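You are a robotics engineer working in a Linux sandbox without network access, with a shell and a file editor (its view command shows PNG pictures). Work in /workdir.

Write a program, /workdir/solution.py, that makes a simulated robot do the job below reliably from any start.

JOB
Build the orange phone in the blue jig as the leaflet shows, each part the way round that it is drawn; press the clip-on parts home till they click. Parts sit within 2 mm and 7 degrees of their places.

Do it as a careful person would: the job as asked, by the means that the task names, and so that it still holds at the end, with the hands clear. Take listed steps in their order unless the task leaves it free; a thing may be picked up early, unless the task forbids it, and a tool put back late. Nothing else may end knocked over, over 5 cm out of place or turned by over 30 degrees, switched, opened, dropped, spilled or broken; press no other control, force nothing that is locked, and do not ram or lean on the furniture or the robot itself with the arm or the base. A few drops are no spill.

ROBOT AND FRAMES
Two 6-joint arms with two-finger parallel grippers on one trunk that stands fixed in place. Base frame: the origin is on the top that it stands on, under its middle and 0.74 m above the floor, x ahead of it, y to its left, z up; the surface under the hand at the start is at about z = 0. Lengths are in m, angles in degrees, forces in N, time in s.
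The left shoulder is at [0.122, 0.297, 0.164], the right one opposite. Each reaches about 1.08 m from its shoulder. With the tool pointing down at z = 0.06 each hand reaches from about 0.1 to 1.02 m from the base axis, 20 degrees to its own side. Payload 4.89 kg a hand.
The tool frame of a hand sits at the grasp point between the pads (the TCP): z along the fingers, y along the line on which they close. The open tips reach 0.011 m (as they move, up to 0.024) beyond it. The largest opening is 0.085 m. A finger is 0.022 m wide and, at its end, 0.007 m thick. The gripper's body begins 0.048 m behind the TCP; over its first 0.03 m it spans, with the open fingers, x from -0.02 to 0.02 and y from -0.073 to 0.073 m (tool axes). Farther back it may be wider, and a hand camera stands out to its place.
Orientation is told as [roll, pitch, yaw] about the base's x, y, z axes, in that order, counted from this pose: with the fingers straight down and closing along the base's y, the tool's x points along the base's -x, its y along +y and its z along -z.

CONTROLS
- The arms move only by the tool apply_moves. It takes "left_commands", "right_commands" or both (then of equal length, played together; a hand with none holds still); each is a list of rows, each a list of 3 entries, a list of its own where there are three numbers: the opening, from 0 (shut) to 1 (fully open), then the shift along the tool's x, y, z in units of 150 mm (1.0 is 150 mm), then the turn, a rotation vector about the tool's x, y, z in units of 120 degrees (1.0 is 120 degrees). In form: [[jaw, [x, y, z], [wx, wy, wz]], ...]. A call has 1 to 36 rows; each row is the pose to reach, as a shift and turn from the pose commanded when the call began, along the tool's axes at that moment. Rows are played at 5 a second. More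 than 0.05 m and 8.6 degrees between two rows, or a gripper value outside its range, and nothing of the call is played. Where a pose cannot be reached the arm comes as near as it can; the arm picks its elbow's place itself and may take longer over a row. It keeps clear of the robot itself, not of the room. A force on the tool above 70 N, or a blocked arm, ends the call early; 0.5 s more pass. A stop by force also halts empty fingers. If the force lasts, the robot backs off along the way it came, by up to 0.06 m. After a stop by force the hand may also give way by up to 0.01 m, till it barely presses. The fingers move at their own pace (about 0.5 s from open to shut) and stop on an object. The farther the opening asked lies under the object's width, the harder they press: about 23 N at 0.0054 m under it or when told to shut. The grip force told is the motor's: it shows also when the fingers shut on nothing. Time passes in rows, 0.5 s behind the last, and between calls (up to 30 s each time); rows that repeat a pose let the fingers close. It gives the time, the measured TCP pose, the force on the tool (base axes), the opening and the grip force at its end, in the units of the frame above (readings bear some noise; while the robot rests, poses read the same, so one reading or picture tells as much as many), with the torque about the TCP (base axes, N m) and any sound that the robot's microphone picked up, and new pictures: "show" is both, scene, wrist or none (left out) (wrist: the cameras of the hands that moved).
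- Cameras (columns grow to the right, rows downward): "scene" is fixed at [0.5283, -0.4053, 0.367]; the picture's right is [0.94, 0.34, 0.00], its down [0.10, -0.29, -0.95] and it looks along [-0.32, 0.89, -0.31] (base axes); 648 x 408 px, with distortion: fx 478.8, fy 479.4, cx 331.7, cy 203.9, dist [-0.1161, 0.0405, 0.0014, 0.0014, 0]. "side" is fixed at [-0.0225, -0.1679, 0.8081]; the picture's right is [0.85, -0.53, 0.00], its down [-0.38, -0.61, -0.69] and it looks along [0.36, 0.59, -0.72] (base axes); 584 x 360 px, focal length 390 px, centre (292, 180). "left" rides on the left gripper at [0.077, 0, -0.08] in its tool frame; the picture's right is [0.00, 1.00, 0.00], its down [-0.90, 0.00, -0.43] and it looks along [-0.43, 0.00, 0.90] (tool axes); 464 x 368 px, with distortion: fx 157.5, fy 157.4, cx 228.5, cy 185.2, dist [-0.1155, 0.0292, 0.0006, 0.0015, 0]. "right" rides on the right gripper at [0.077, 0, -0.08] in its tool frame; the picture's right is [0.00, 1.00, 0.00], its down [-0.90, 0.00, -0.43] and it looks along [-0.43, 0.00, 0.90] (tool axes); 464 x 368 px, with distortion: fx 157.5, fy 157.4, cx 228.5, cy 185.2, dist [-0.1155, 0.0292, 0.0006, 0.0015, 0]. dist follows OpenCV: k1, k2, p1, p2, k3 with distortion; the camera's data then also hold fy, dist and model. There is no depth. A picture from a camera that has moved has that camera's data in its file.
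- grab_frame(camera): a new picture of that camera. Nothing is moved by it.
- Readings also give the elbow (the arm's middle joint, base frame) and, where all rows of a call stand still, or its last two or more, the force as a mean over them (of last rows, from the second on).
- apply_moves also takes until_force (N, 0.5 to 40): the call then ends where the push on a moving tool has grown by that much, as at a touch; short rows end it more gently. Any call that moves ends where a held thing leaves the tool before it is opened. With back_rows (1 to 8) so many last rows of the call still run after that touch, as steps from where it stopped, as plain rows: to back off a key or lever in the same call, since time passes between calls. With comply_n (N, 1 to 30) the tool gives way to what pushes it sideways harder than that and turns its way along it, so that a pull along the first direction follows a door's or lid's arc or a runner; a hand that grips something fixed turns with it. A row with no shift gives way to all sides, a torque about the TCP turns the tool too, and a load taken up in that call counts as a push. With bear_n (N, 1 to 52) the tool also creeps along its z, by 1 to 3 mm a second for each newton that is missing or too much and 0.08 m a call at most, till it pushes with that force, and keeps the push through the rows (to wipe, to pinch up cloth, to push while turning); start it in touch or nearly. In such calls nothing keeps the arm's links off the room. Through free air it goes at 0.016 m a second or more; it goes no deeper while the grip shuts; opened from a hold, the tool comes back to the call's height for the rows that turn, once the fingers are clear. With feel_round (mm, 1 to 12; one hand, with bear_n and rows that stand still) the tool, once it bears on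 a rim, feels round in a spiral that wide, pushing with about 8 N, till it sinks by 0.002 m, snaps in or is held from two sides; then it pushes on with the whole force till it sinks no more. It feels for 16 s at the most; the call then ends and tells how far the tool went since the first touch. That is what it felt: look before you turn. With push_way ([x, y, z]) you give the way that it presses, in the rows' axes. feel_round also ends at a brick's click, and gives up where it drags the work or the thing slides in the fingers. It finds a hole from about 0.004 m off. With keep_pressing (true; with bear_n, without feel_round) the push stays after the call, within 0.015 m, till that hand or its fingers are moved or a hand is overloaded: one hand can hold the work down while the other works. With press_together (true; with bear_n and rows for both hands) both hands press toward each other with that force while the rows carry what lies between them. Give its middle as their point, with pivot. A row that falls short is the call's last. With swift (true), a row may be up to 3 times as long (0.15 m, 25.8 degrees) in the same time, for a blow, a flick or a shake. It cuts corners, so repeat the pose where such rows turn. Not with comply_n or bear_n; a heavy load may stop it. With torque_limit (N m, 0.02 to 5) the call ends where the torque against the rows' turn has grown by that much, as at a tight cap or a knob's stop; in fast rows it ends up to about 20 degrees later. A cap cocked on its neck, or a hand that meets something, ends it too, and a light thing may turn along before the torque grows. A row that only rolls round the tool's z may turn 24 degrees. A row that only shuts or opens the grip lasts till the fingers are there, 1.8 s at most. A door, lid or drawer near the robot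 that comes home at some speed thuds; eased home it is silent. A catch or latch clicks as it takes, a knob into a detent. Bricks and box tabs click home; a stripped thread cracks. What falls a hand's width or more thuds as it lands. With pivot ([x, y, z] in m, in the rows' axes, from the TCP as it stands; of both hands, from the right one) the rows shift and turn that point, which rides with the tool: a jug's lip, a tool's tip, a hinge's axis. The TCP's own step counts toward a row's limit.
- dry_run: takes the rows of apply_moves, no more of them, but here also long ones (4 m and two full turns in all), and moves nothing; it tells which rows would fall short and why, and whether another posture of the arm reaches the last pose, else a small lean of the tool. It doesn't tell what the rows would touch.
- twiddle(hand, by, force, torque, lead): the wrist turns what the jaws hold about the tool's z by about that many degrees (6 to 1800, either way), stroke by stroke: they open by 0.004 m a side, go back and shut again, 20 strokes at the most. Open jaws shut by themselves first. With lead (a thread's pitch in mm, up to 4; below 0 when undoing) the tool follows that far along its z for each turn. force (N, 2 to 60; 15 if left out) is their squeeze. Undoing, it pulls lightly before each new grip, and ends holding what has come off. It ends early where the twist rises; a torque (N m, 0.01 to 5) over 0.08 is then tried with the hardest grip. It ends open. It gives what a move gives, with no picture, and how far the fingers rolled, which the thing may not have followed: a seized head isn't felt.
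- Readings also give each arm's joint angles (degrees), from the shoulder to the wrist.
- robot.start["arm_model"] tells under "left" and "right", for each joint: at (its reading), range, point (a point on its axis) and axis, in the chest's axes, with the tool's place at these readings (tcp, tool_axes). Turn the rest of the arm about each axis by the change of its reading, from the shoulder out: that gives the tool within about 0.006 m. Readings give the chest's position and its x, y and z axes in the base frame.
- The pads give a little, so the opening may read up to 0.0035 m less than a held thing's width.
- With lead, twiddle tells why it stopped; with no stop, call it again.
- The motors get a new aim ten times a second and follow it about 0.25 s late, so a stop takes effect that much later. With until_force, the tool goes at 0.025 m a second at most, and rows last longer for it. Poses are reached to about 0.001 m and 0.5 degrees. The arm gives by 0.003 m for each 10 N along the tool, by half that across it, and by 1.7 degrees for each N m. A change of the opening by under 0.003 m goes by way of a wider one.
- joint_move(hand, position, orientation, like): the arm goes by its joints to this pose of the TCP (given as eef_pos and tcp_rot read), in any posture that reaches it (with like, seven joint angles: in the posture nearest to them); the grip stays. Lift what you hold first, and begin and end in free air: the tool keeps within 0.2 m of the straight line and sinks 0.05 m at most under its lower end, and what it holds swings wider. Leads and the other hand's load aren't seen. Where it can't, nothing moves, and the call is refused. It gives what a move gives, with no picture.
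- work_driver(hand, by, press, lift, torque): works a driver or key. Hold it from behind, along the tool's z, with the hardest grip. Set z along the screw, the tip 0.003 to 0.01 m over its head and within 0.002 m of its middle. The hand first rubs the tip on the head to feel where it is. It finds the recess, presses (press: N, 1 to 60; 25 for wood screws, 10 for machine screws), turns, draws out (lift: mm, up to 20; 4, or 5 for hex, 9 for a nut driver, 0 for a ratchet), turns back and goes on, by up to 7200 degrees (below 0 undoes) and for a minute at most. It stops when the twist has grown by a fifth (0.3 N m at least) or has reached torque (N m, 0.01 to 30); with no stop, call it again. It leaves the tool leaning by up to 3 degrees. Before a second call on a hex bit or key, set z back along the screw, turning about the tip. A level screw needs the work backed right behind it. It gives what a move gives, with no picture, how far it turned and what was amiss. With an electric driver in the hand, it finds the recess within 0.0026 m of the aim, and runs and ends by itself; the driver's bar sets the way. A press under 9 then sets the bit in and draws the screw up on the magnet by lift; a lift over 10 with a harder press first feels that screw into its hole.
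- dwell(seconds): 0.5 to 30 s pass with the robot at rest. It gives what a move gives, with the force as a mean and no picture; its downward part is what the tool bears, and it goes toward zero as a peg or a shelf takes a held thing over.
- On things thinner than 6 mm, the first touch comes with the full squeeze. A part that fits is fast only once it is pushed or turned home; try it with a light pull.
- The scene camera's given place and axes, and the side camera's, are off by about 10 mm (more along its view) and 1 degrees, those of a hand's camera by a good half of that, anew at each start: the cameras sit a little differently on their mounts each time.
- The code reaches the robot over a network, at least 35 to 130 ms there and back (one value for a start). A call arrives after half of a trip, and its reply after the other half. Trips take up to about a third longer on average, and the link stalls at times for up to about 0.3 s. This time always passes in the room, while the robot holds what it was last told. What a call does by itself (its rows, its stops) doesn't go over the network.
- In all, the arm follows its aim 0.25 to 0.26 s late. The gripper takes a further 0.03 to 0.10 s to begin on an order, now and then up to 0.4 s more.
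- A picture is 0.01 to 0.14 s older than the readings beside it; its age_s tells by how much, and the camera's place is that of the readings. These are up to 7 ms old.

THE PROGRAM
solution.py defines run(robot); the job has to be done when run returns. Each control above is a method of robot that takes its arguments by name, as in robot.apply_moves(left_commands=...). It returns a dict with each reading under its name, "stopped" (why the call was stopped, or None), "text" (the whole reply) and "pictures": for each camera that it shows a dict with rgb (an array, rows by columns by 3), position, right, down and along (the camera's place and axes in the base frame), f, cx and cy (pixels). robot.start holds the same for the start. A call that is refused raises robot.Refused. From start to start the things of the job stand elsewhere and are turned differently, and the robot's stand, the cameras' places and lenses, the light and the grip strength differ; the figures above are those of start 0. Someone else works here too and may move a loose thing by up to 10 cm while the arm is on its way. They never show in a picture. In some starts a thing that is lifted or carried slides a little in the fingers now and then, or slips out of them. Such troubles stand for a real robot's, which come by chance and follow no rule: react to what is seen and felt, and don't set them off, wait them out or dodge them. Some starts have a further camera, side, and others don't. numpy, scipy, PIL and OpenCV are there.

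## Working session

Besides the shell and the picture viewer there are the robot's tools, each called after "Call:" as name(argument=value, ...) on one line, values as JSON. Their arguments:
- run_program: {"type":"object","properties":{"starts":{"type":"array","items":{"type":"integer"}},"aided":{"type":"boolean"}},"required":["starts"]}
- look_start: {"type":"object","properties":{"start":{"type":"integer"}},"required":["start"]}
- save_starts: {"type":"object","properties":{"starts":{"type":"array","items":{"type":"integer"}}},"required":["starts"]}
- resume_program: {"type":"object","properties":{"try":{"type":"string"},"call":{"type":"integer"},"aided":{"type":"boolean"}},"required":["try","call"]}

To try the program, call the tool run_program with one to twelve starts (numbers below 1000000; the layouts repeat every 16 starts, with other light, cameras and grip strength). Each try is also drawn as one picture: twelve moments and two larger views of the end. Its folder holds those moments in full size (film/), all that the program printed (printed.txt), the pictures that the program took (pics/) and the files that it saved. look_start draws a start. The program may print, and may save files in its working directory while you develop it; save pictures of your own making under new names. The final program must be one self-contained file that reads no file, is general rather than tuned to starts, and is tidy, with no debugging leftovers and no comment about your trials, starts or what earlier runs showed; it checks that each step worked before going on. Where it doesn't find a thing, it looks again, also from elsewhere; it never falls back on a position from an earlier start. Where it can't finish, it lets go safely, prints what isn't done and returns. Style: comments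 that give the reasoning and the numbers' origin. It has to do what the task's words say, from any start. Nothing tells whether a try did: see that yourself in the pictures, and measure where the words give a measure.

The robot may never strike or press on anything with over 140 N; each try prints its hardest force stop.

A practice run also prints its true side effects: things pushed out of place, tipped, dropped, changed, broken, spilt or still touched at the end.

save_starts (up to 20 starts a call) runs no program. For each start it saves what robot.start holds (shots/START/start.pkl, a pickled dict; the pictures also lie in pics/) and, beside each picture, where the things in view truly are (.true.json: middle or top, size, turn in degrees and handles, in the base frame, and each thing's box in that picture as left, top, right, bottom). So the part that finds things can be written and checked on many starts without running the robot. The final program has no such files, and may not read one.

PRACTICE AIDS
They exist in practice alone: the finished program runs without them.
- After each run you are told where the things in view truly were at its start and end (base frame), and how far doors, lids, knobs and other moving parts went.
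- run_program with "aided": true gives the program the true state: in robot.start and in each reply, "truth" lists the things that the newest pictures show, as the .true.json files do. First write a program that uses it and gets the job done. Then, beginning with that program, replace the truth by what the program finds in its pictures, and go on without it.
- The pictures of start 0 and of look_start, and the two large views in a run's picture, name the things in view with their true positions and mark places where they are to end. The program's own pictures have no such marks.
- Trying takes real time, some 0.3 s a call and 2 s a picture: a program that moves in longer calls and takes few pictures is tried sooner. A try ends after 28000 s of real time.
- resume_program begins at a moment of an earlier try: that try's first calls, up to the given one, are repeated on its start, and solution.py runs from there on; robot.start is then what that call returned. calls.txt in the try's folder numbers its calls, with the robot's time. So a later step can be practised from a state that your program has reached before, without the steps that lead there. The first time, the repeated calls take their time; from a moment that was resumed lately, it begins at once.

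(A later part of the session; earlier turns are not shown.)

```bash
cd /workdir; cat src/00_head.py src/10_view.py src/20_room.py
```

```text
from itertools import islice

import cv2
import numpy as np
from scipy.fft import irfft2, rfft2
from scipy.spatial.transform import Rotation

MM = 0.001


class Trouble(Exception):
    """A step did not work out; the message says what was seen or felt."""


def wrap(angle, period=360.0):
    """The angle (degrees) brought into -period/2 .. period/2."""
    return (angle + period / 2) % period - period / 2


def turn_z(angle):
    c, s = np.cos(np.radians(angle)), np.sin(np.radians(angle))
    return np.array([[c, -s, 0], [s, c, 0], [0, 0, 1.0]])


def turn_by(vector):
    """Rotation matrix of a rotation vector in degrees."""
    return cv2.Rodrigues(np.radians(np.asarray(vector, float)))[0]


def turn_of(matrix):
    """Rotation vector in degrees of a rotation matrix."""
    return Rotation.from_matrix(matrix).as_rotvec(degrees=True)


def yaw_of(matrix):
    return np.degrees(np.arctan2(matrix[1, 0], matrix[0, 0]))


def unit(vector):
    return vector / np.linalg.norm(vector, axis=-1, keepdims=True)


class Frame:
    """A rigid placement: origin p (m) and axes R (columns)."""

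    def __init__(self, p=(0, 0, 0), R=None):
        self.p = np.array(p, float)
        self.R = np.eye(3) if R is None else np.array(R, float)

    def __matmul__(self, other):
        return Frame(self.p + self.R @ other.p, self.R @ other.R)

    def __call__(self, points):
        return np.asarray(points, float) @ self.R.T + self.p

    def inverse(self):
        return Frame(-self.R.T @ self.p, self.R.T)

    def shifted(self, by):
        return Frame(self.p + by, self.R)

    @property
    def yaw(self):
        return yaw_of(self.R)

    @property
    def tilt(self):
        return np.degrees(np.arccos(min(1.0, abs(self.R[2, 2]))))


# ----------------------------------------------------------------------------------------------
# Pictures
# ----------------------------------------------------------------------------------------------
BENCH = np.array([85, 120, 92], np.float32)       # all pictures are scaled so that the bench has this colour


def tint(image):
    """Colour without brightness: log of red and of blue over green."""
    logs = np.log(image + 4.0)
    return logs[..., ::2] - logs[..., 1:2]


def balanced(image):
    """The picture without its colour cast and exposure, judged by the green bench that shows in each."""
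    pixels = cv2.resize(image, None, fx=0.25, fy=0.25, interpolation=cv2.INTER_AREA).reshape(-1, 3)
    tints = tint(pixels)
    green = (tints[:, 0] < -0.15) & (tints[:, 1] < -0.03) & (pixels[:, 1] > 30)
    return image * BENCH / np.median(pixels[green], 0) if green.sum() > 100 else image


class Mount:
    """Where a camera truly sits, relative to the place that its pictures state."""

    def __init__(self):
        self.error = Frame()
        self.known = False


class View:
    """One picture with its camera. Pictures of a hand's camera also know the tool and its opening."""

    def __init__(self, picture, mount, side=None, opening=0.085):
        self.image = balanced(np.asarray(picture["rgb"], np.float32))
        self.focal = np.array([picture["f"], picture.get("fy", picture["f"])])
        self.centre = np.array([picture["cx"], picture["cy"]])
        self.distortion = np.array(picture.get("dist", np.zeros(5)), float)
        u, _, vt = np.linalg.svd(np.array([picture["right"], picture["down"], picture["along"]]).T)
        self.stated = Frame(picture["position"], u @ vt)
        self.mount, self.side, self.opening = mount, side, opening
        self.tool = self.stated @ STATED_CAMERA.inverse() if side else None
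        self._free = None

    @property
    def camera(self):
        return self.stated @ self.mount.error

    def project(self, points, camera=None):
        """Pixels of points in the base frame; far off the picture for points outside the lens's field."""
        camera = camera or self.camera
        local = (points - camera.p) @ camera.R
        x, y = np.moveaxis(local[..., :2] / np.maximum(local[..., 2:], 1e-4), -1, 0)
        k1, k2, p1, p2, k3 = self.distortion
        r2 = np.minimum(x * x + y * y, 7.0)
        gain = 1 + r2 * (k1 + r2 * (k2 + r2 * k3))
        bent = np.stack([x * gain + 2 * p1 * x * y + p2 * (r2 + 2 * np.minimum(x * x, 7.0)),
                         y * gain + 2 * p2 * x * y + p1 * (r2 + 2 * np.minimum(y * y, 7.0))], -1)
        return np.clip(bent * self.focal + self.centre, -2000, 2000)

    @property
    def free(self):
        """1 where the picture shows the scene, 0 where the own gripper may hide it."""
        if self._free is None:
            self._free = np.ones(self.image.shape[:2], np.uint8)
            for corners in gripper_boxes(self.opening) if self.side else []:
                outline = cv2.convexHull(self.project(self.tool(corners)).astype(np.float32))
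                cv2.fillConvexPoly(self._free, (16 * outline).round().astype(np.int32), 0, shift=4)
            if not self.mount.known:        # the camera may sit 0.01 m off, which is 12 pixels at the fingers
                self._free = cv2.erode(self._free, np.ones((27, 27), np.uint8))
        return self._free

    def plan(self, frame, size, step):
        """The picture as seen square-on to a frame's xy plane, and where it is valid.

        The result is centred on the frame; rows run along its x, columns along its y.
        """
        x, y = np.meshgrid(*[(np.arange(n) - (n - 1) / 2) * step for n in size], indexing="ij")
        pixels = self.project(frame(np.stack([x, y, 0 * x], -1))).astype(np.float32)
        image = cv2.remap(self.image, pixels, None, cv2.INTER_LINEAR, borderMode=cv2.BORDER_REPLICATE)
        return image, cv2.remap(self.free, pixels, None, cv2.INTER_NEAREST) > 0

    def grain(self, point):
        """The size in m of a pixel on a level surface at this point; large where it is not shown."""
        pixels = self.project(np.asarray(point) + [[0, 0, 0], [MM, 0, 0], [0, MM, 0]])
        column, row = pixels[0].round().astype(int)
        height, width = self.free.shape
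        if not (3 <= row < height - 3 and 3 <= column < width - 3 and self.free[row, column]):
            return 1.0
        return MM / np.linalg.svd(pixels[1:] - pixels[0])[1][1]


# The hand camera as the task states it: its place on the tool, and its right, down and along.
STATED_CAMERA = Frame([0.077, 0, -0.08], np.array([[0, 1, 0], [-0.9025, 0, -0.4307], [-0.4307, 0, 0.9025]]).T)


def fingertip(opening):
    """How far the tips reach beyond the TCP: the linkage swings them on an arc (measured by touch)."""
    return np.interp(opening, [0, 0.01, 0.017, 0.026, 0.034, 0.043, 0.051, 0.061, 0.069, 0.085],
                     [0.0238, 0.0243, 0.0241, 0.0237, 0.0231, 0.0221, 0.0208, 0.0186, 0.0163, 0.011])


def gripper_boxes(opening):
    """Corners (tool axes) of convex pieces that cover the fingers, their linkage and the body."""
    tip, pad = fingertip(opening), opening / 2
    pieces = [[(0.0115, pad, pad + 0.009, tip), (0.0115, pad, pad + 0.011, tip - 0.038)],
              [(0.009, pad + 0.004, pad + 0.016, tip - 0.004), (0.009, pad + 0.004, pad + 0.022, tip - 0.038)],
              [(0.015, pad + 0.001, pad + 0.03, tip - 0.034), (0.02, 0.004, 0.075, -0.06)]]
    boxes = [np.array([[sx * x, sy * y, z] for x, y0, y1, z in piece for y in (y0, y1) for sx in (1, -1)])
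             for piece in pieces for sy in (1, -1)]
    return boxes + [np.array([[x, y, z] for x in (-0.02, 0.02) for y in (-0.04, 0.04) for z in (-0.048, -0.08)])]


# ----------------------------------------------------------------------------------------------
# The room: walls and the leaflet, from where the green bench top ends
# ----------------------------------------------------------------------------------------------
def bench_maps(views, frame, size, step):
    """Per cell of the bench plane: in how many views it is green, and in how many it shows at all."""
    green, seen = np.zeros(size, np.float32), np.zeros(size, np.float32)
    for view in views:
        image, valid = view.plan(frame, size, step)
        tints = tint(cv2.GaussianBlur(image, (0, 0), 0.7))
        likely = valid & (tints[..., 0] < -0.15) & (tints[..., 1] < -0.03)
        if likely.sum() > 200:
            bench = np.median(tints[likely], 0)
            green += valid & (np.linalg.norm(tints - bench, axis=-1) < 0.42 * np.linalg.norm(bench))
            seen += valid
    return green, seen


def survey_room(room, views, doubt):
    """Puts the side wall, the back wall and the leaflet into the room, each grown by doubt (m)."""
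    step, size, middle = 0.004, (240, 560), np.array([0.42, 0.15, 0.0])
    green, seen = bench_maps(views, Frame(middle), size, step)
    x, y = [middle[i] + (np.arange(size[i]) - (size[i] - 1) / 2) * step for i in (0, 1)]
    bench = cv2.morphologyEx((green > 0).astype(np.uint8), cv2.MORPH_OPEN, np.ones((3, 3), np.uint8))
    # A wall stands where the rows or columns with bench in them end. The walls are square to the robot.
    side_wall = y[bench.sum(0) > 10].max()
    back_wall = x[bench.sum(1) > 10].max()
    room.put("side wall", Frame([0, side_wall - doubt, 0]), [((0, -1, 0), (0, 0, 0))])
    room.put("back wall", Frame([back_wall - doubt, 0, 0]), [((-1, 0, 0), (0, 0, 0))])

    # The leaflet is an A3 sheet leaning back at 60 degrees on a foot 0.19 m deep. No view shows green
    # within that footprint, and some show green right round it.
    width, depth = 0.42, 0.19
    evidence = np.where(green > 0, 1.0, np.where(seen > 0, -1.0, 0.0)).astype(np.float32)
    u, v = np.meshgrid(np.arange(-12, 48) * step, np.arange(-66, 67) * step, indexing="ij")
    best = (-np.inf,)
    for yaw in np.arange(-10, 10.1, 0.5):
        a, b, _ = np.moveaxis(np.stack([u, v, 0 * u], -1) @ turn_z(yaw), -1, 0)
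        outside = np.maximum(-a, abs(b) - width / 2)
        weights = np.where(outside < -0.016, -0.2, np.where(outside < 0.016, np.clip(outside / step, -1, 1), 0))
        scores = cv2.matchTemplate(evidence, (weights * (a < depth - 0.03)).astype(np.float32), cv2.TM_CCORR)
        scores[x[12:][:len(scores)] > back_wall - depth + 0.03] = -np.inf
        scores[x[12:][:len(scores)] < back_wall - depth - 0.12] = -np.inf
        scores[:, y[66:][:scores.shape[1]] > side_wall - width / 2] = -np.inf
        scores[:, y[66:][:scores.shape[1]] < side_wall - 1.0] = -np.inf
        row, column = np.unravel_index(scores.argmax(), scores.shape)
        if scores[row, column] > best[0]:
            best = (scores[row, column], Frame([x[row + 12], y[column + 66], 0], turn_z(yaw)))
    leaflet = best[1]
    slope = [((-0.866, 0, 0.5), (-doubt, 0, 0)), ((0, 0, 1), (0, 0, 0.26 + doubt))]
    room.put("leaflet", leaflet, slope + [((0, s, 0), (0, s * (width / 2 + doubt), 0)) for s in (1, -1)])
    # Another job's leaflet stands farther right, over 0.5 m on.
    room.put("next leaflet", Frame(leaflet.p - [0.03, 0.65, 0]), slope + [((0, 1, 0), (0, 0, 0))])
    return side_wall, back_wall, leaflet
```

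```bash
cd /workdir; cat src/30_fit.py src/35_parts.py src/38_search.py
```

```text
# ----------------------------------------------------------------------------------------------
# Shapes, and fitting them to pictures
# ----------------------------------------------------------------------------------------------
# Typical colours of top faces in balanced pictures.
PALETTE = dict(
    ground=(0, 0, 0), black=(39, 42, 38), glass=(32, 35, 32), plate=(80, 90, 84), post=(38, 42, 40), grey=(84, 91, 83),
    white=(160, 171, 152), steel=(155, 163, 143), gold=(170, 155, 85), brass=(165, 148, 72), copper=(155, 100, 52),
    red=(125, 47, 36), orange=(170, 97, 38), rust=(108, 55, 18), yellow=(158, 143, 50), cream=(180, 182, 138),
    green=(48, 116, 77), board=(38, 80, 48), teal=(48, 85, 82), blue=(45, 82, 115), navy=(50, 70, 100),
    azure=(47, 84, 130), purple=(72, 52, 92), slate=(48, 54, 52), lens=(32, 34, 48), ring=(32, 36, 35), leg=(22, 28, 24), hole=(35, 38, 31),
    text=(77, 112, 106))
METALS = ("steel", "brass", "copper", "gold")
GLARE = (170, 180, 158)     # seen from straight above, metal shines up to this white


def box(x, y, length, width, corner=0.0):
    """Outline (mm) of a rectangle about x, y with rounded corners."""
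    angles = np.radians([q * 90 + a for q in range(4) for a in ((0, 22.5, 45, 67.5, 90) if corner else (45,))])
    signs = np.repeat([[1, 1], [-1, 1], [-1, -1], [1, -1]], len(angles) // 4, 0)
    return [x, y] + signs * [length / 2 - corner, width / 2 - corner] + corner * np.c_[np.cos(angles), np.sin(angles)]


def disc(x, y, diameter):
    angles = np.radians(np.arange(0, 360, 15))
    return [x, y] + diameter / 2 * np.c_[np.cos(angles), np.sin(angles)]


def solid(outline, bottom, top, colour, foot=None):
    """A convex block between two heights (mm); foot is its outline at the bottom, if that differs."""
    rings = [np.c_[ring, np.full(len(ring), z)] * MM for ring, z in ((outline, top), (outline if foot is None else foot, bottom))]
    return [(*rings, colour)]


def mark(outline, height, colour):
    """A flat print, or a hole, on a face."""
    return solid(outline, height + 0.01, height + 0.01, colour)


class Shape:
    """Blocks in a part's own axes: x along the phone to its bottom end, z up from the part's foot.

    level is the height (mm) of the face that shows most; sag is how far the foot hangs below a pedestal.
    """

    FINE = 3            # samples per cell and axis when drawing
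    SIDE_SHADE = 0.6    # upright faces get about this share of a top face's light

    def __init__(self, level, *solids, sag=0.0):
        self.level, self.sag = level * MM, sag * MM
        self.solids = sorted(sum(solids, []), key=lambda s: s[0][0, 2])
        self.colours = ["ground"] + sorted({colour for _, _, colour in self.solids})
        self.points = np.vstack([ring for top, foot, _ in self.solids for ring in (top, foot)])
        self.reach = np.linalg.norm(self.points[:, :2], axis=1).max()
        self.height = self.points[:, 2].max()
        paint = np.array([PALETTE[colour] for colour in self.colours], np.float32)
        metal = np.isin(self.colours, METALS)[:, None]
        self.paints = [paint]
        if metal.any() and self.reach < 0.013:      # on the larger things metal is a small share
            self.paints.append(np.where(metal, np.minimum(1.3 * paint + 55, GLARE), paint).astype(np.float32))

    def cast(self, points, eye):
        """Where the rays from the eye through these points meet the level."""
        return eye[:2] + (points[:, :2] - eye[:2]) * (eye[2] - self.level) / np.maximum(eye[2] - points[:, 2:], MM)

    def lettered(self, shares):
        """The share of each cell that is not to be compared: text differs by maker, a lens by the lamp in it."""
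        return shares @ np.isin(self.colours, ("text", "lens")).astype(np.float32)

    def draw(self, eye, middle, size, step):
        """Each colour's share of each cell of a plan (as View.plan gives it), seen from the eye."""
        canvas = np.zeros(np.multiply(size, self.FINE), np.uint8)
        origin = (np.array(canvas.shape) - 1) / 2
        for top, foot, colour in self.solids:
            rings = [((self.cast(ring, eye) - middle) * self.FINE / step + origin)[:, ::-1] for ring in (top, foot)]
            # Filling includes the outline's own samples, so it is drawn in by half a sample.
            rings = [((r - 0.5 * np.sign(np.round(r - r.mean(0), 3))) * 16).round().astype(np.int32) for r in rings]
            index = 2 * self.colours.index(colour)
            if foot[0, 2] < top[0, 2]:
                cv2.fillConvexPoly(canvas, cv2.convexHull(np.vstack(rings)), index + 1, shift=4)
            cv2.fillConvexPoly(canvas, rings[0], index, shift=4)
        rows, columns = np.ogrid[:canvas.shape[0], :canvas.shape[1]]
        count = 2 * len(self.colours)
        cells = (rows // self.FINE * size[1] + columns // self.FINE) * count + canvas
        shares = np.bincount(cells.ravel(), minlength=size[0] * size[1] * count).reshape(*size, count)
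        shares = shares.astype(np.float32) / self.FINE ** 2
        return shares[..., ::2] + self.SIDE_SHADE * shares[..., 1::2]


def blur(image, sigma):
    return cv2.GaussianBlur(image, (0, 0), sigma).reshape(image.shape)


class Comparison:
    """A shape drawn at a pose and compared with a view.

    Each colour's value is solved for, and only detail of about the size soft (m) or a pixel is
    compared, so light, colour cast, gloss and soft shadows hardly matter. Gives the normal equations
    (weight, pull) for a small shift and turn of the shape about its origin in the base's axes.
    """

    def __init__(self, view, shape, pose, soft=0.0):
        eye = pose.inverse()(view.camera.p)
        pixel = np.linalg.norm(eye - [0, 0, shape.level]) / view.focal[0]
        smooth = np.hypot(0.6 * pixel, soft)
        sigma = step = np.hypot(0.45 * pixel, smooth)       # the camera's own blur is about 0.45 pixels
        outline = shape.cast(shape.points, eye)
        low, high = outline.min(0) - 5 * sigma, outline.max(0) + 5 * sigma
        middle, size = (low + high) / 2, np.minimum((high - low) / step, 900).astype(int) + 1
        fine = 1 if step < 1.2 * pixel else 3
        image, valid = view.plan(pose @ Frame([*middle, shape.level]), fine * size, step / fine)
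        centres = np.s_[fine // 2::fine, fine // 2::fine]
        image, valid = blur(image, fine * smooth / step)[centres].copy(), valid[centres]
        shares = blur(shape.draw(eye, middle, size, step), 0.96)
        clear = cv2.erode(valid.astype(np.float32), np.ones((3, 3), np.uint8))[..., None]
        self.shown = np.sum(clear[..., 0] * (1 - shares[..., 0])) / np.sum(1 - shares[..., 0])
        clear[shape.lettered(shares) > 0.25] = 0
        valid = (clear[..., 0] > 0) & (blur(shares[..., 0], 1.5) < 0.995)
        self.weight, self.pull, self.explained = np.zeros((6, 6)), np.zeros(6), 0.0
        if valid.sum() < 40:
            return
        means = (shares[valid] ** 3).T @ image[valid] / ((shares[valid] ** 3).sum(0)[:, None] + 1e-9)
        detail, layers = [a - 0.9 * blur(a * clear, 2.5) / (blur(clear, 2.5) + 1e-4) for a in (image, shares)]
        seen, drawn = detail[valid], layers[valid]
        trust = np.ones((len(seen), 1), np.float32)
        for _ in range(2):
            ridge = 0.15 * np.eye(len(means))
            colours = np.linalg.solve(drawn.T @ (drawn * trust) + ridge, drawn.T @ (seen * trust) + ridge @ means)
            miss = seen - drawn @ colours.astype(np.float32)
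            energy = np.zeros(size, np.float32)
            energy[valid] = (miss ** 2).sum(1)
            # Glints, neighbours and hard shadows leave large misses; those places count less.
            scale = 2 * energy[valid].mean() + 3.0
            trust = 1 / (1 + blur(energy, 1.0)[valid][:, None] / scale)
        predicted = layers @ colours.astype(np.float32)
        slopes = [cv2.Sobel(predicted, cv2.CV_32F, dx, 1 - dx, ksize=1)[valid] / (2 * step) for dx in (0, 1)]
        x, y = ((np.argwhere(valid) - (size - 1) / 2) * step + middle).T
        z, one, nil = shape.level + 0 * x, 1 + 0 * x, 0 * x
        rise = np.stack([nil, nil, one, y, -x, nil], 1) / (eye[2] - shape.level)
        motion = [np.stack([one, nil, nil, nil, z, -y], 1) + rise * (x - eye[0])[:, None],
                  np.stack([nil, one, nil, -z, nil, x], 1) + rise * (y - eye[1])[:, None]]
        # Neighbouring cells share their errors, so about ten of them count as one measurement.
        trust = trust[:, 0] / (10 * np.sum(trust * miss ** 2) / trust.sum() + 10)
        for slope, moves in zip(slopes, motion):
            self.pull -= moves.T @ (trust * (slope * miss).sum(1))
            for other_slope, other_moves in zip(slopes, motion):
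                self.weight += moves.T @ (other_moves * (trust * (slope * other_slope).sum(1))[:, None])
        axes = np.kron(np.eye(2), pose.R)
        self.weight, self.pull = axes @ self.weight @ axes.T, axes @ self.pull
        self.explained = 1 - np.sum(miss ** 2) / np.sum((seen - seen.mean(0)) ** 2)
        self.colours, self.image, self.shares, self.valid = colours, image, shares, valid
        self.detail, self.predicted = detail, predicted


def nudged(pose, change):
    """A pose shifted and turned about its origin by a six-vector (m, radians; base axes)."""
    return Frame(pose.p + change[:3], turn_by(np.degrees(change[3:])) @ pose.R)


def offset(pose, reference):
    return np.r_[pose.p - reference.p, np.radians(turn_of(pose.R @ reference.R.T))]


SOFTS = (1.2 * MM, 0.6 * MM, 0.0)     # blurred pictures pull from farther off, sharp ones tell most


def fit(views, shape, guess, free, softs=SOFTS):
    """The pose at which the shape agrees best with the views, and the last comparisons.

    free names what may change, in the guess's own axes: x, y, z for shifts and X, Y, Z for turns.
    """
    moves = np.kron(np.eye(2), guess.R)[:, ["xyzXYZ".index(name) for name in free]]
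    # A weak pull (5 mm, 10 degrees) toward the guess keeps in place what the pictures do not tell.
    prior = np.diag(1 / np.repeat([5 * MM, np.radians(10)], 3) ** 2)
    pose = guess
    for soft in softs:
        for _ in range(6):
            compared = [Comparison(view, shape, pose, soft) for view in views]
            weight = prior + sum(c.weight for c in compared)
            pull = sum(c.pull for c in compared) - prior @ offset(pose, guess)
            change = moves @ np.linalg.solve(moves.T @ weight @ moves, moves.T @ pull)
            moved = np.linalg.norm(change[:3]) + shape.reach * np.linalg.norm(change[3:])
            pose = nudged(pose, change * min(1.0, (2 * soft + MM) / (moved + 1e-9)))
            if moved < 0.03 * MM + 0.15 * soft:
                break
    return pose, compared


def calibrate(views, shape, pose):
    """Finds a hand camera's mount, and the place and yaw of a shape lying level, from views of it."""
    mount = views[0].mount
    for soft in np.repeat([6, 3, 1.2, 0.0], 5) * MM:
        weight, pull = np.diag(1 / np.repeat([0.02, 0.05, 0.05], 3) ** 2), np.zeros(9)
        for view in views:
            # To a picture, moving the camera is the same as moving the shape the other way.
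            camera, moves = view.camera, np.zeros((6, 9))
            moves[:3, :3] = moves[3:, 3:6] = -camera.R
            moves[:3, 3:6] = -np.cross(camera.R.T, pose.p - camera.p).T
            moves[0, 6] = moves[1, 7] = moves[5, 8] = 1
            compared = Comparison(view, shape, pose, soft)
            weight += moves.T @ compared.weight @ moves
            pull += moves.T @ compared.pull
        change = np.linalg.solve(weight, pull)
        mount.error = mount.error @ nudged(Frame(), change[:6])
        pose = nudged(pose, np.r_[change[6:8], 0, 0, 0, change[8]])
    return pose, [Comparison(view, shape, pose).explained for view in views]
# ----------------------------------------------------------------------------------------------
# The jig and the parts. All sizes are in mm, measured in close pictures of the hand cameras.
# ----------------------------------------------------------------------------------------------
BOTH = (1, -1)
CORNERS = [(i, j) for i in BOTH for j in BOTH]


def rim(outline, bottom, top, colour="black", closed=True):
    """The thin walls round a pocket. They lean outward, so they funnel a part in."""
    walls = []
    for a, b in zip(outline[:None if closed else -1], np.roll(outline, -1, 0)):
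        out = unit(np.array([b[1] - a[1], a[0] - b[0]]))
        foot = np.array([a, b, b + 0.7 * out, a + 0.7 * out])
        walls += solid(foot + 0.45 * out, bottom, top, colour, foot)
    return walls


def block(length, width, height, colour, *details):
    return Shape(height, solid(box(0, 0, length, width), 0, height, colour), *details)


def bracket(length, *details):
    """A thin plate on two legs."""
    legs = [solid(box(0, s * 27.5, length - 2, 1), 0, 8, "leg") for s in BOTH]
    return Shape(8.8, *legs, solid(box(0, 0, length, 56.7), 8, 8.8, "black"), *details)


JIG_PAD = 15.8
JIG = Shape(
    7.9, solid(box(0, 0, 198, 111, 6), 0, 7.9, "blue"), mark(np.array([[-82, 10], [-96.3, 0], [-82, -10]]), 7.9, "red"),
    solid(box(0, 0, 133, 49), 7.9, JIG_PAD, "black"), mark(box(0, -46, 108, 8), 7.9, "text"),
    *[solid(disc(91 * i, 47 * j, 6.3), 7.9, 9, "steel") + solid(box(60.5 * i, 33.5 * j, 18, 4), 7.9, 20.7, "white")
      + solid(box(71.5 * i, 22.2 * j, 4, 18), 7.9, 20.7, "white") for i, j in CORNERS])

PLATE, POSTS, BOARD = 3.3, 5.0, 6.2         # heights of the frame's floor, its posts and the boards' faces
FRAME = Shape(
    PLATE, solid(box(0, 0, 138, 62, 5), 0, 1.6, "glass"), solid(box(0, 0, 133.7, 57.8, 4), 1.6, PLATE, "plate"),
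    mark(np.array([[-32.5, -2], [-39.7, -7], [-32.5, -12]]), PLATE, "red"),
    *[rim(outline, PLATE, 5.3) for outline in (box(-57.5, -17, 13.6, 9.6), box(-58.5, 0, 9.6, 13.6), box(-58.5, 17, 10.6, 10.6),
                                               box(54, 16.5, 17.6, 17.6), disc(54, -19.5, 11.6))],
    *[rim(([17, 0] + [i, j] * np.array([[24.3, 17.3], [24.3, 26.3], [15.3, 26.3]]))[::i * j], PLATE, 5.3, closed=False)
      for i, j in CORNERS],
    *[solid(disc(x, y, 4.6), PLATE, POSTS, "post") for x, y in ((-45, 21), (-29.5, 0), (-14, -21), (48, 3), (60, 3))],
    *[solid(disc(x, y, 4.6), PLATE, POSTS, "gold") + solid(disc(x, y, 0.8), POSTS, 7.5, "gold", disc(x, y, 2))
      for x, y in ((-45, -21), (-14, 21), (48, -8), (60, -8))])

MAIN_BOARD = block(
    38.6, 52.8, 1.2, "board", *[mark(disc(15.3 * s, 20.7 * s, 2.7), 1.2, "hole") for s in BOTH],
    rim(box(-10.5, 16.5, 14.4, 14.4), 1.2, 3), rim(box(-10.5, 0, 11.4, 11.4), 1.2, 3),
    rim(box(8.5, -9.5, 14.2, 8.2), 1.2, 3, "steel"), solid(box(14.5, -21, 4, 8), 1.2, 2.5, "white"),
    *[mark(outline, 1.2, "gold") for outline in (box(-10.5, 16.5, 9, 3), box(-10.5, 0, 6, 3), box(8, 6.5, 18, 18),
                                                 box(-7.5, -16, 10, 12), *[box(x, -9.5, 1.2, 5) for x in (4.5, 8.5, 12.5)])],
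    solid(box(8, 6.5, 16, 16), 1.2, 3, "black"), solid(box(-7.5, -16, 8, 10), 1.2, 3, "black"))

PORT_BOARD = block(
    19.8, 17.6, 1.2, "navy", *[mark(disc(6 * s, -5, 2.8), 1.2, "hole") for s in BOTH],
    solid(box(-5.5, 3.1, 4, 8), 1.2, 2.5, "white"), solid(box(6.3, 3.1, 7.1, 8.6), 1.2, 4.3, "steel"))

LINK_STRIP = Shape(
    1.7, solid(np.array([[-10, -14.1], [10, 7.1], [10, 14.1], [-10, -7.1]]), 1, 1.7, "orange"),
    *[solid(box(20 * s, 10.6 * s, 20.3, 7), 1, 1.7, "orange") + solid(box(31.75 * s, 10.6 * s, 6, 9), 0, 2.2, "black")
      + mark(box(31.75 * s, 10.6 * s, 5, 7.4), 2.2, "steel") for s in BOTH], sag=1)

BACK_COVER = Shape(
    13.5, solid(box(0, 0, 138, 62, 5), 0, 13.5, "orange"), rim(box(-40, 8.25, 15.3, 33.4), 13.5, 14.9, "rust"),
    *[mark(disc(x, y, diameter), 13.5, "hole") for x, y, diameter in ((-40, 16.5, 9.8), (-40, 0, 8.6), (-20.5, 0, 13.8))],
    mark(box(24, 0, 44, 12), 13.5, "text"))


class Part:
    """A part and its place in the phone.

    place: x, y and the foot's height in the frame's axes. symmetry: the turn (degrees) after which it
    looks the same, 0 if round. sides: length, width and top of the faces that the pads can hold.
    presses: the spots (x, y, height) on which it is pressed home.
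    """

    def __init__(self, name, shape, place, symmetry, sides, presses=None):
        self.name, self.shape, self.symmetry = name, shape, symmetry
        self.clips = name not in ("phone frame", "headphone jack", "earpiece", "selfie camera", "vibration motor", "loudspeaker", "main board", "port board", "battery", "fingerprint reader")
        self.overhangs = "shield" not in name
        self.place = Frame(np.array(place) * MM)
        self.sides = np.array(sides) * MM
        self.presses = np.array(presses) * MM if presses else np.array([[0, 0, shape.height]])


def shield(length, width, colour, hole_x, hole_y):
    return block(length, width, 3.9, colour, *[mark(disc(hole_x * i, hole_y * j, 1.15), 3.9, "black") for i, j in CORNERS])


PARTS = [
    Part("phone frame", FRAME, (0, 0, 0), 360, (138, 62, 1.6), [(10, 0, PLATE)]),
    Part("headphone jack", block(12.6, 8.6, 5, "red", *[mark(box(0, 2 * s, 9, 1.1), 5, "gold") for s in BOTH]),
         (-57.5, -17, PLATE), 180, (12.6, 8.6, 5)),
    Part("earpiece", block(8.6, 12.6, 5, "white", mark(box(0, 0, 4, 9, 1.7), 5, "grey")),
         (-58.5, 0, PLATE), 180, (8.6, 12.6, 5)),
    Part("selfie camera", block(9.6, 9.6, 4.7, "purple", solid(disc(0, 0, 6.5), 4.7, 4.9, "black")),
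         (-58.5, 17, PLATE), 90, (9.6, 9.6, 4.7)),
    Part("vibration motor", Shape(4, solid(disc(0, 0, 10.6), 0, 4, "steel"), mark(disc(0, 0, 8.4), 4, "azure")),
         (54, -19.5, PLATE + 0.5), 0, (10.6, 10.6, 4)),
    Part("loudspeaker", block(16.6, 16.6, 5, "black", mark(disc(0, 0, 13), 5, "grey")),
         (54, 16.5, PLATE), 90, (16.6, 16.6, 5)),
    Part("main board", MAIN_BOARD, (-29.5, 0, POSTS), 360, (38.6, 52.8, 1.1), [(4, 0, 3)]),
    Part("port board", PORT_BOARD, (54, -3, POSTS), 360, (19.8, 99, 1.2), [(5, 3, 4.3)]),
    Part("wide camera", block(10.6, 10.6, 4.3, "brass", solid(disc(0, 0, 7.7), 4.3, 5.8, "black")),
         (-40, 0, BOARD), 90, (10.6, 10.6, 4.2)),
    Part("main camera", block(13.6, 13.6, 4.2, "black", solid(disc(0, 0, 9.4), 4.2, 5.7, "ring"), mark(disc(0, 0, 5.5), 5.7, "lens")),
         (-40, 16.5, BOARD), 90, (13.6, 13.6, 4.2)),
    Part("square shield", shield(17.7, 17.7, "steel", 4.5, 4.5), (-21.5, 6.5, BOARD), 90, (17.7, 17.7, 3.9)),
    Part("card reader", block(13.8, 7.9, 3.8, "yellow", mark(box(0, 0, 9, 4.9), 3.8, "steel")),
         (-21, -9.5, BOARD), 180, (13.8, 7.9, 3.8)),
    Part("copper shield", shield(9.8, 11.8, "copper", 2.5, 3), (-37, -16, BOARD), 180, (9.8, 11.8, 3.9)),
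    Part("battery", block(47.4, 51.6, 5.3, "teal", mark(box(-19.6, 0, 7.1, 50.6), 5.3, "cream"),
                          mark(box(4, -1, 33.5, 41), 5.3, "text")),
         (17, 0, PLATE), 360, (47.4, 51.6, 5.3)),
    Part("link strip", LINK_STRIP, (16.75, -10.5, 7.6), 180, (69.5, 99, 2), [(31.75 * s, 10.6 * s, 2.2) for s in BOTH]),
    Part("large bracket", bracket(38.7, mark(disc(-10.5, 16.5, 11.8), 8.8, "hole"), mark(disc(-10.5, 0, 10), 8.8, "hole"),
                                  mark(box(8, 21, 12, 3), 8.8, "gold"), mark(box(8, -19, 12, 8), 8.8, "gold"),
                                  rim(disc(8.9, 0, 12.5), 8.8, 10.3, "ring")),
         (-29.5, 0, PLATE), 360, (38.7, 56.7, 8.8), [(4, 0, 10.3)]),
    Part("small bracket", bracket(18.8, *[mark(box(0, 18 * s, 12, 6), 8.8, "gold") for s in BOTH]),
         (54, 0, PLATE), 180, (18.8, 56.7, 8.8)),
    Part("fingerprint reader", Shape(3.9, solid(disc(0, 0, 11.7), 0, 3.9, "green"), mark(disc(0, 0, 11.7), 3.9, "steel"),
                                     mark(disc(0, 0, 9.4), 3.91, "green")),
         (-20.6, 0, PLATE + 8.8), 0, (11.7, 11.7, 3.9)),
    Part("back cover", BACK_COVER, (0, 0, 2.5), 360, (138, 62, 13.5), [(0, 0, 13.5)]),
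    Part("camera cover", Shape(3.9, solid(box(0, 0, 14.7, 32.6, 2), 0, 3.9, "slate"),
                               *[mark(disc(0, 8.2 * s, 8.6), 3.9, "ring") + mark(disc(0, 8.2 * s, 5.5), 3.91, "lens") for s in BOTH]),
         (-40, 8.25, 16), 180, (14.7, 32.6, 3.9)),
]
def assembly(parts):
    """The shape of these parts in their places."""
    solids = [(part.place(top), part.place(foot), colour) for part in parts for top, foot, colour in part.shape.solids]
    return Shape(POSTS, solids)


# ----------------------------------------------------------------------------------------------
# Searching pictures for a shape
# ----------------------------------------------------------------------------------------------
SEARCH_LEVEL = 0.012        # about the middle between the tops of parts on the bench and on pedestals
TRAY = np.array([133, 144, 127], np.float32)
# Gloss and shade change brightness far more than hue, so the two hue axes count more.
HUE = 2.5
COLOUR_AXES = np.array([[0.33, 0.33, 0.33], [HUE, -HUE, 0], [-HUE / 2, -HUE / 2, HUE]], np.float32).T
HALO, GAIN, NOISE, SMEAR = 0.4, (0.6, 1.6), 10, 0.7


def templates(shape, paints, symmetry, step, pixel):
    """For each yaw: the shape's colours from straight above, the ground's share, and a window round it."""
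    half = int(shape.reach / step) + 4
    shares = shape.draw(np.array([0, 0, 1.0]), np.zeros(2), (2 * half + 1,) * 2, step)
    # From one yaw to the next the far corner moves by about two cells.
    yaws = np.linspace(0, symmetry, max(1, round(np.radians(symmetry) * shape.reach / step / 2)), endpoint=False)
    for paint in paints:
        layers = blur(np.dstack([shares @ paint @ COLOUR_AXES, 1 - shares[..., 0], shape.lettered(shares)]), 0.8)
        layers[..., 1:3] = blur(layers[..., 1:3], SMEAR * pixel / step)       # the cameras smear hue more than brightness
        for yaw in yaws:
            turned = cv2.warpAffine(layers, cv2.getRotationMatrix2D((half, half), yaw, 1), layers.shape[:2])
            cover, text = turned[..., 3], turned[..., 4]
            shade = 1 - HALO * blur(cover, 0.004 / step)        # a soft shadow lies round each thing
            yield yaw, turned[..., :3].transpose(2, 0, 1), (1 - cover) * shade, np.minimum(1, 3 * blur(cover, 1.5)) - 0.9 * text


def strangeness(ground):
    """Squared distance of colours (first axis) from those of bench, tray or both, in light or shade."""
    usual = np.array([BENCH, TRAY]) @ COLOUR_AXES
    amounts = np.tensordot(np.linalg.pinv(usual.T), ground, 1)
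    light = amounts.sum(0)
    tray = np.clip(amounts[1] / np.maximum(light, 0.1), -0.2, 1.1)
    return ((ground - np.clip(light, 0.55, 1.5) * np.tensordot(usual.T, [1 - tray, tray], 1)) ** 2).sum(0)


def search(view, shape, symmetry, near=None, count=2, any_ground=False):
    """The places in a view that look most like the shape lying face up: (score, point, yaw) each.

    The score is the share of the contrast in the window that the shape explains, given the best ground
    colour and a brightness between 0.6 and 1.6 of the usual. The points lie at SEARCH_LEVEL.
    """
    eye = view.camera.p
    height = eye[2] - SEARCH_LEVEL
    step = max(0.9 * height / view.focal[0], np.ptp(shape.points[:, :2], axis=0).min() / (10 if near is None else 16))
    # The search goes out to 45 degrees from the vertical, or 0.025 m round a given point.
    size = cv2.getOptimalDFTSize(2 * int(((height if near is None else 0.025) + shape.reach) / step) + 9)
    centre = Frame([*(eye if near is None else near)[:2], SEARCH_LEVEL])
    fine = 1 if step < 1.5 * height / view.focal[0] else 3
    image, valid = view.plan(centre, (fine * size,) * 2, step / fine)
    image = blur(cv2.resize(image, (size, size), interpolation=cv2.INTER_AREA), 0.5) @ COLOUR_AXES
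    valid = cv2.resize(valid.astype(np.float32), (size, size), interpolation=cv2.INTER_AREA)
    image, power, valid = [rfft2(layers) for layers in (image.transpose(2, 0, 1), (image ** 2).sum(-1), valid)]

    def summed(spectrum):
        """For each place of the template's corner, the sum over the template."""
        return irfft2(spectrum, (size, size))[..., :size - len(window) + 1, :size - len(window) + 1]

    best = best_yaw = 0
    paints = shape.paints[:1] if near is None else shape.paints
    for yaw, paint, ground, window in templates(shape, paints, symmetry, step, height / view.focal[0]):
        area, bare = window.sum(), np.sum(ground ** 2 * window)
        overlap = np.tensordot(paint, ground * window, 2)[:, None, None] / bare
        paint = paint - ground * overlap
        kernels = rfft2(np.array([*paint * window, ground * window / bare, window]), (size, size)).conj()
        along, round_it = summed((image * kernels[:3]).sum(0)), summed(image * kernels[3])
        norm, total = np.sum(paint ** 2 * window), summed(power * kernels[4])
        gain = np.clip(along / norm, *GAIN)
        miss = total - bare * (round_it ** 2).sum(0) - 2 * gain * along + gain ** 2 * norm
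        miss += 0 if any_ground else bare * strangeness(round_it - gain * overlap)
        contrast = total - (summed(image * kernels[4]) ** 2).sum(0) / area
        score = 1 - (miss + NOISE * area) / (contrast + NOISE * area)      # 20: the pictures' grain, squared
        score[summed(valid * kernels[4]) < 0.9 * area] = 0
        best, best_yaw = np.maximum(best, score), np.where(score > best, yaw, best_yaw)
    found = []
    for _ in range(count):
        cell = np.unravel_index(best.argmax(), best.shape)
        if best[cell] > 0:
            found.append((best[cell], centre([*(np.array(cell) - (len(best) - 1) / 2) * step, 0]), best_yaw[cell]))
        cv2.circle(best, (int(cell[1]), int(cell[0])), len(window) // 2, 0, -1)
    return found
```

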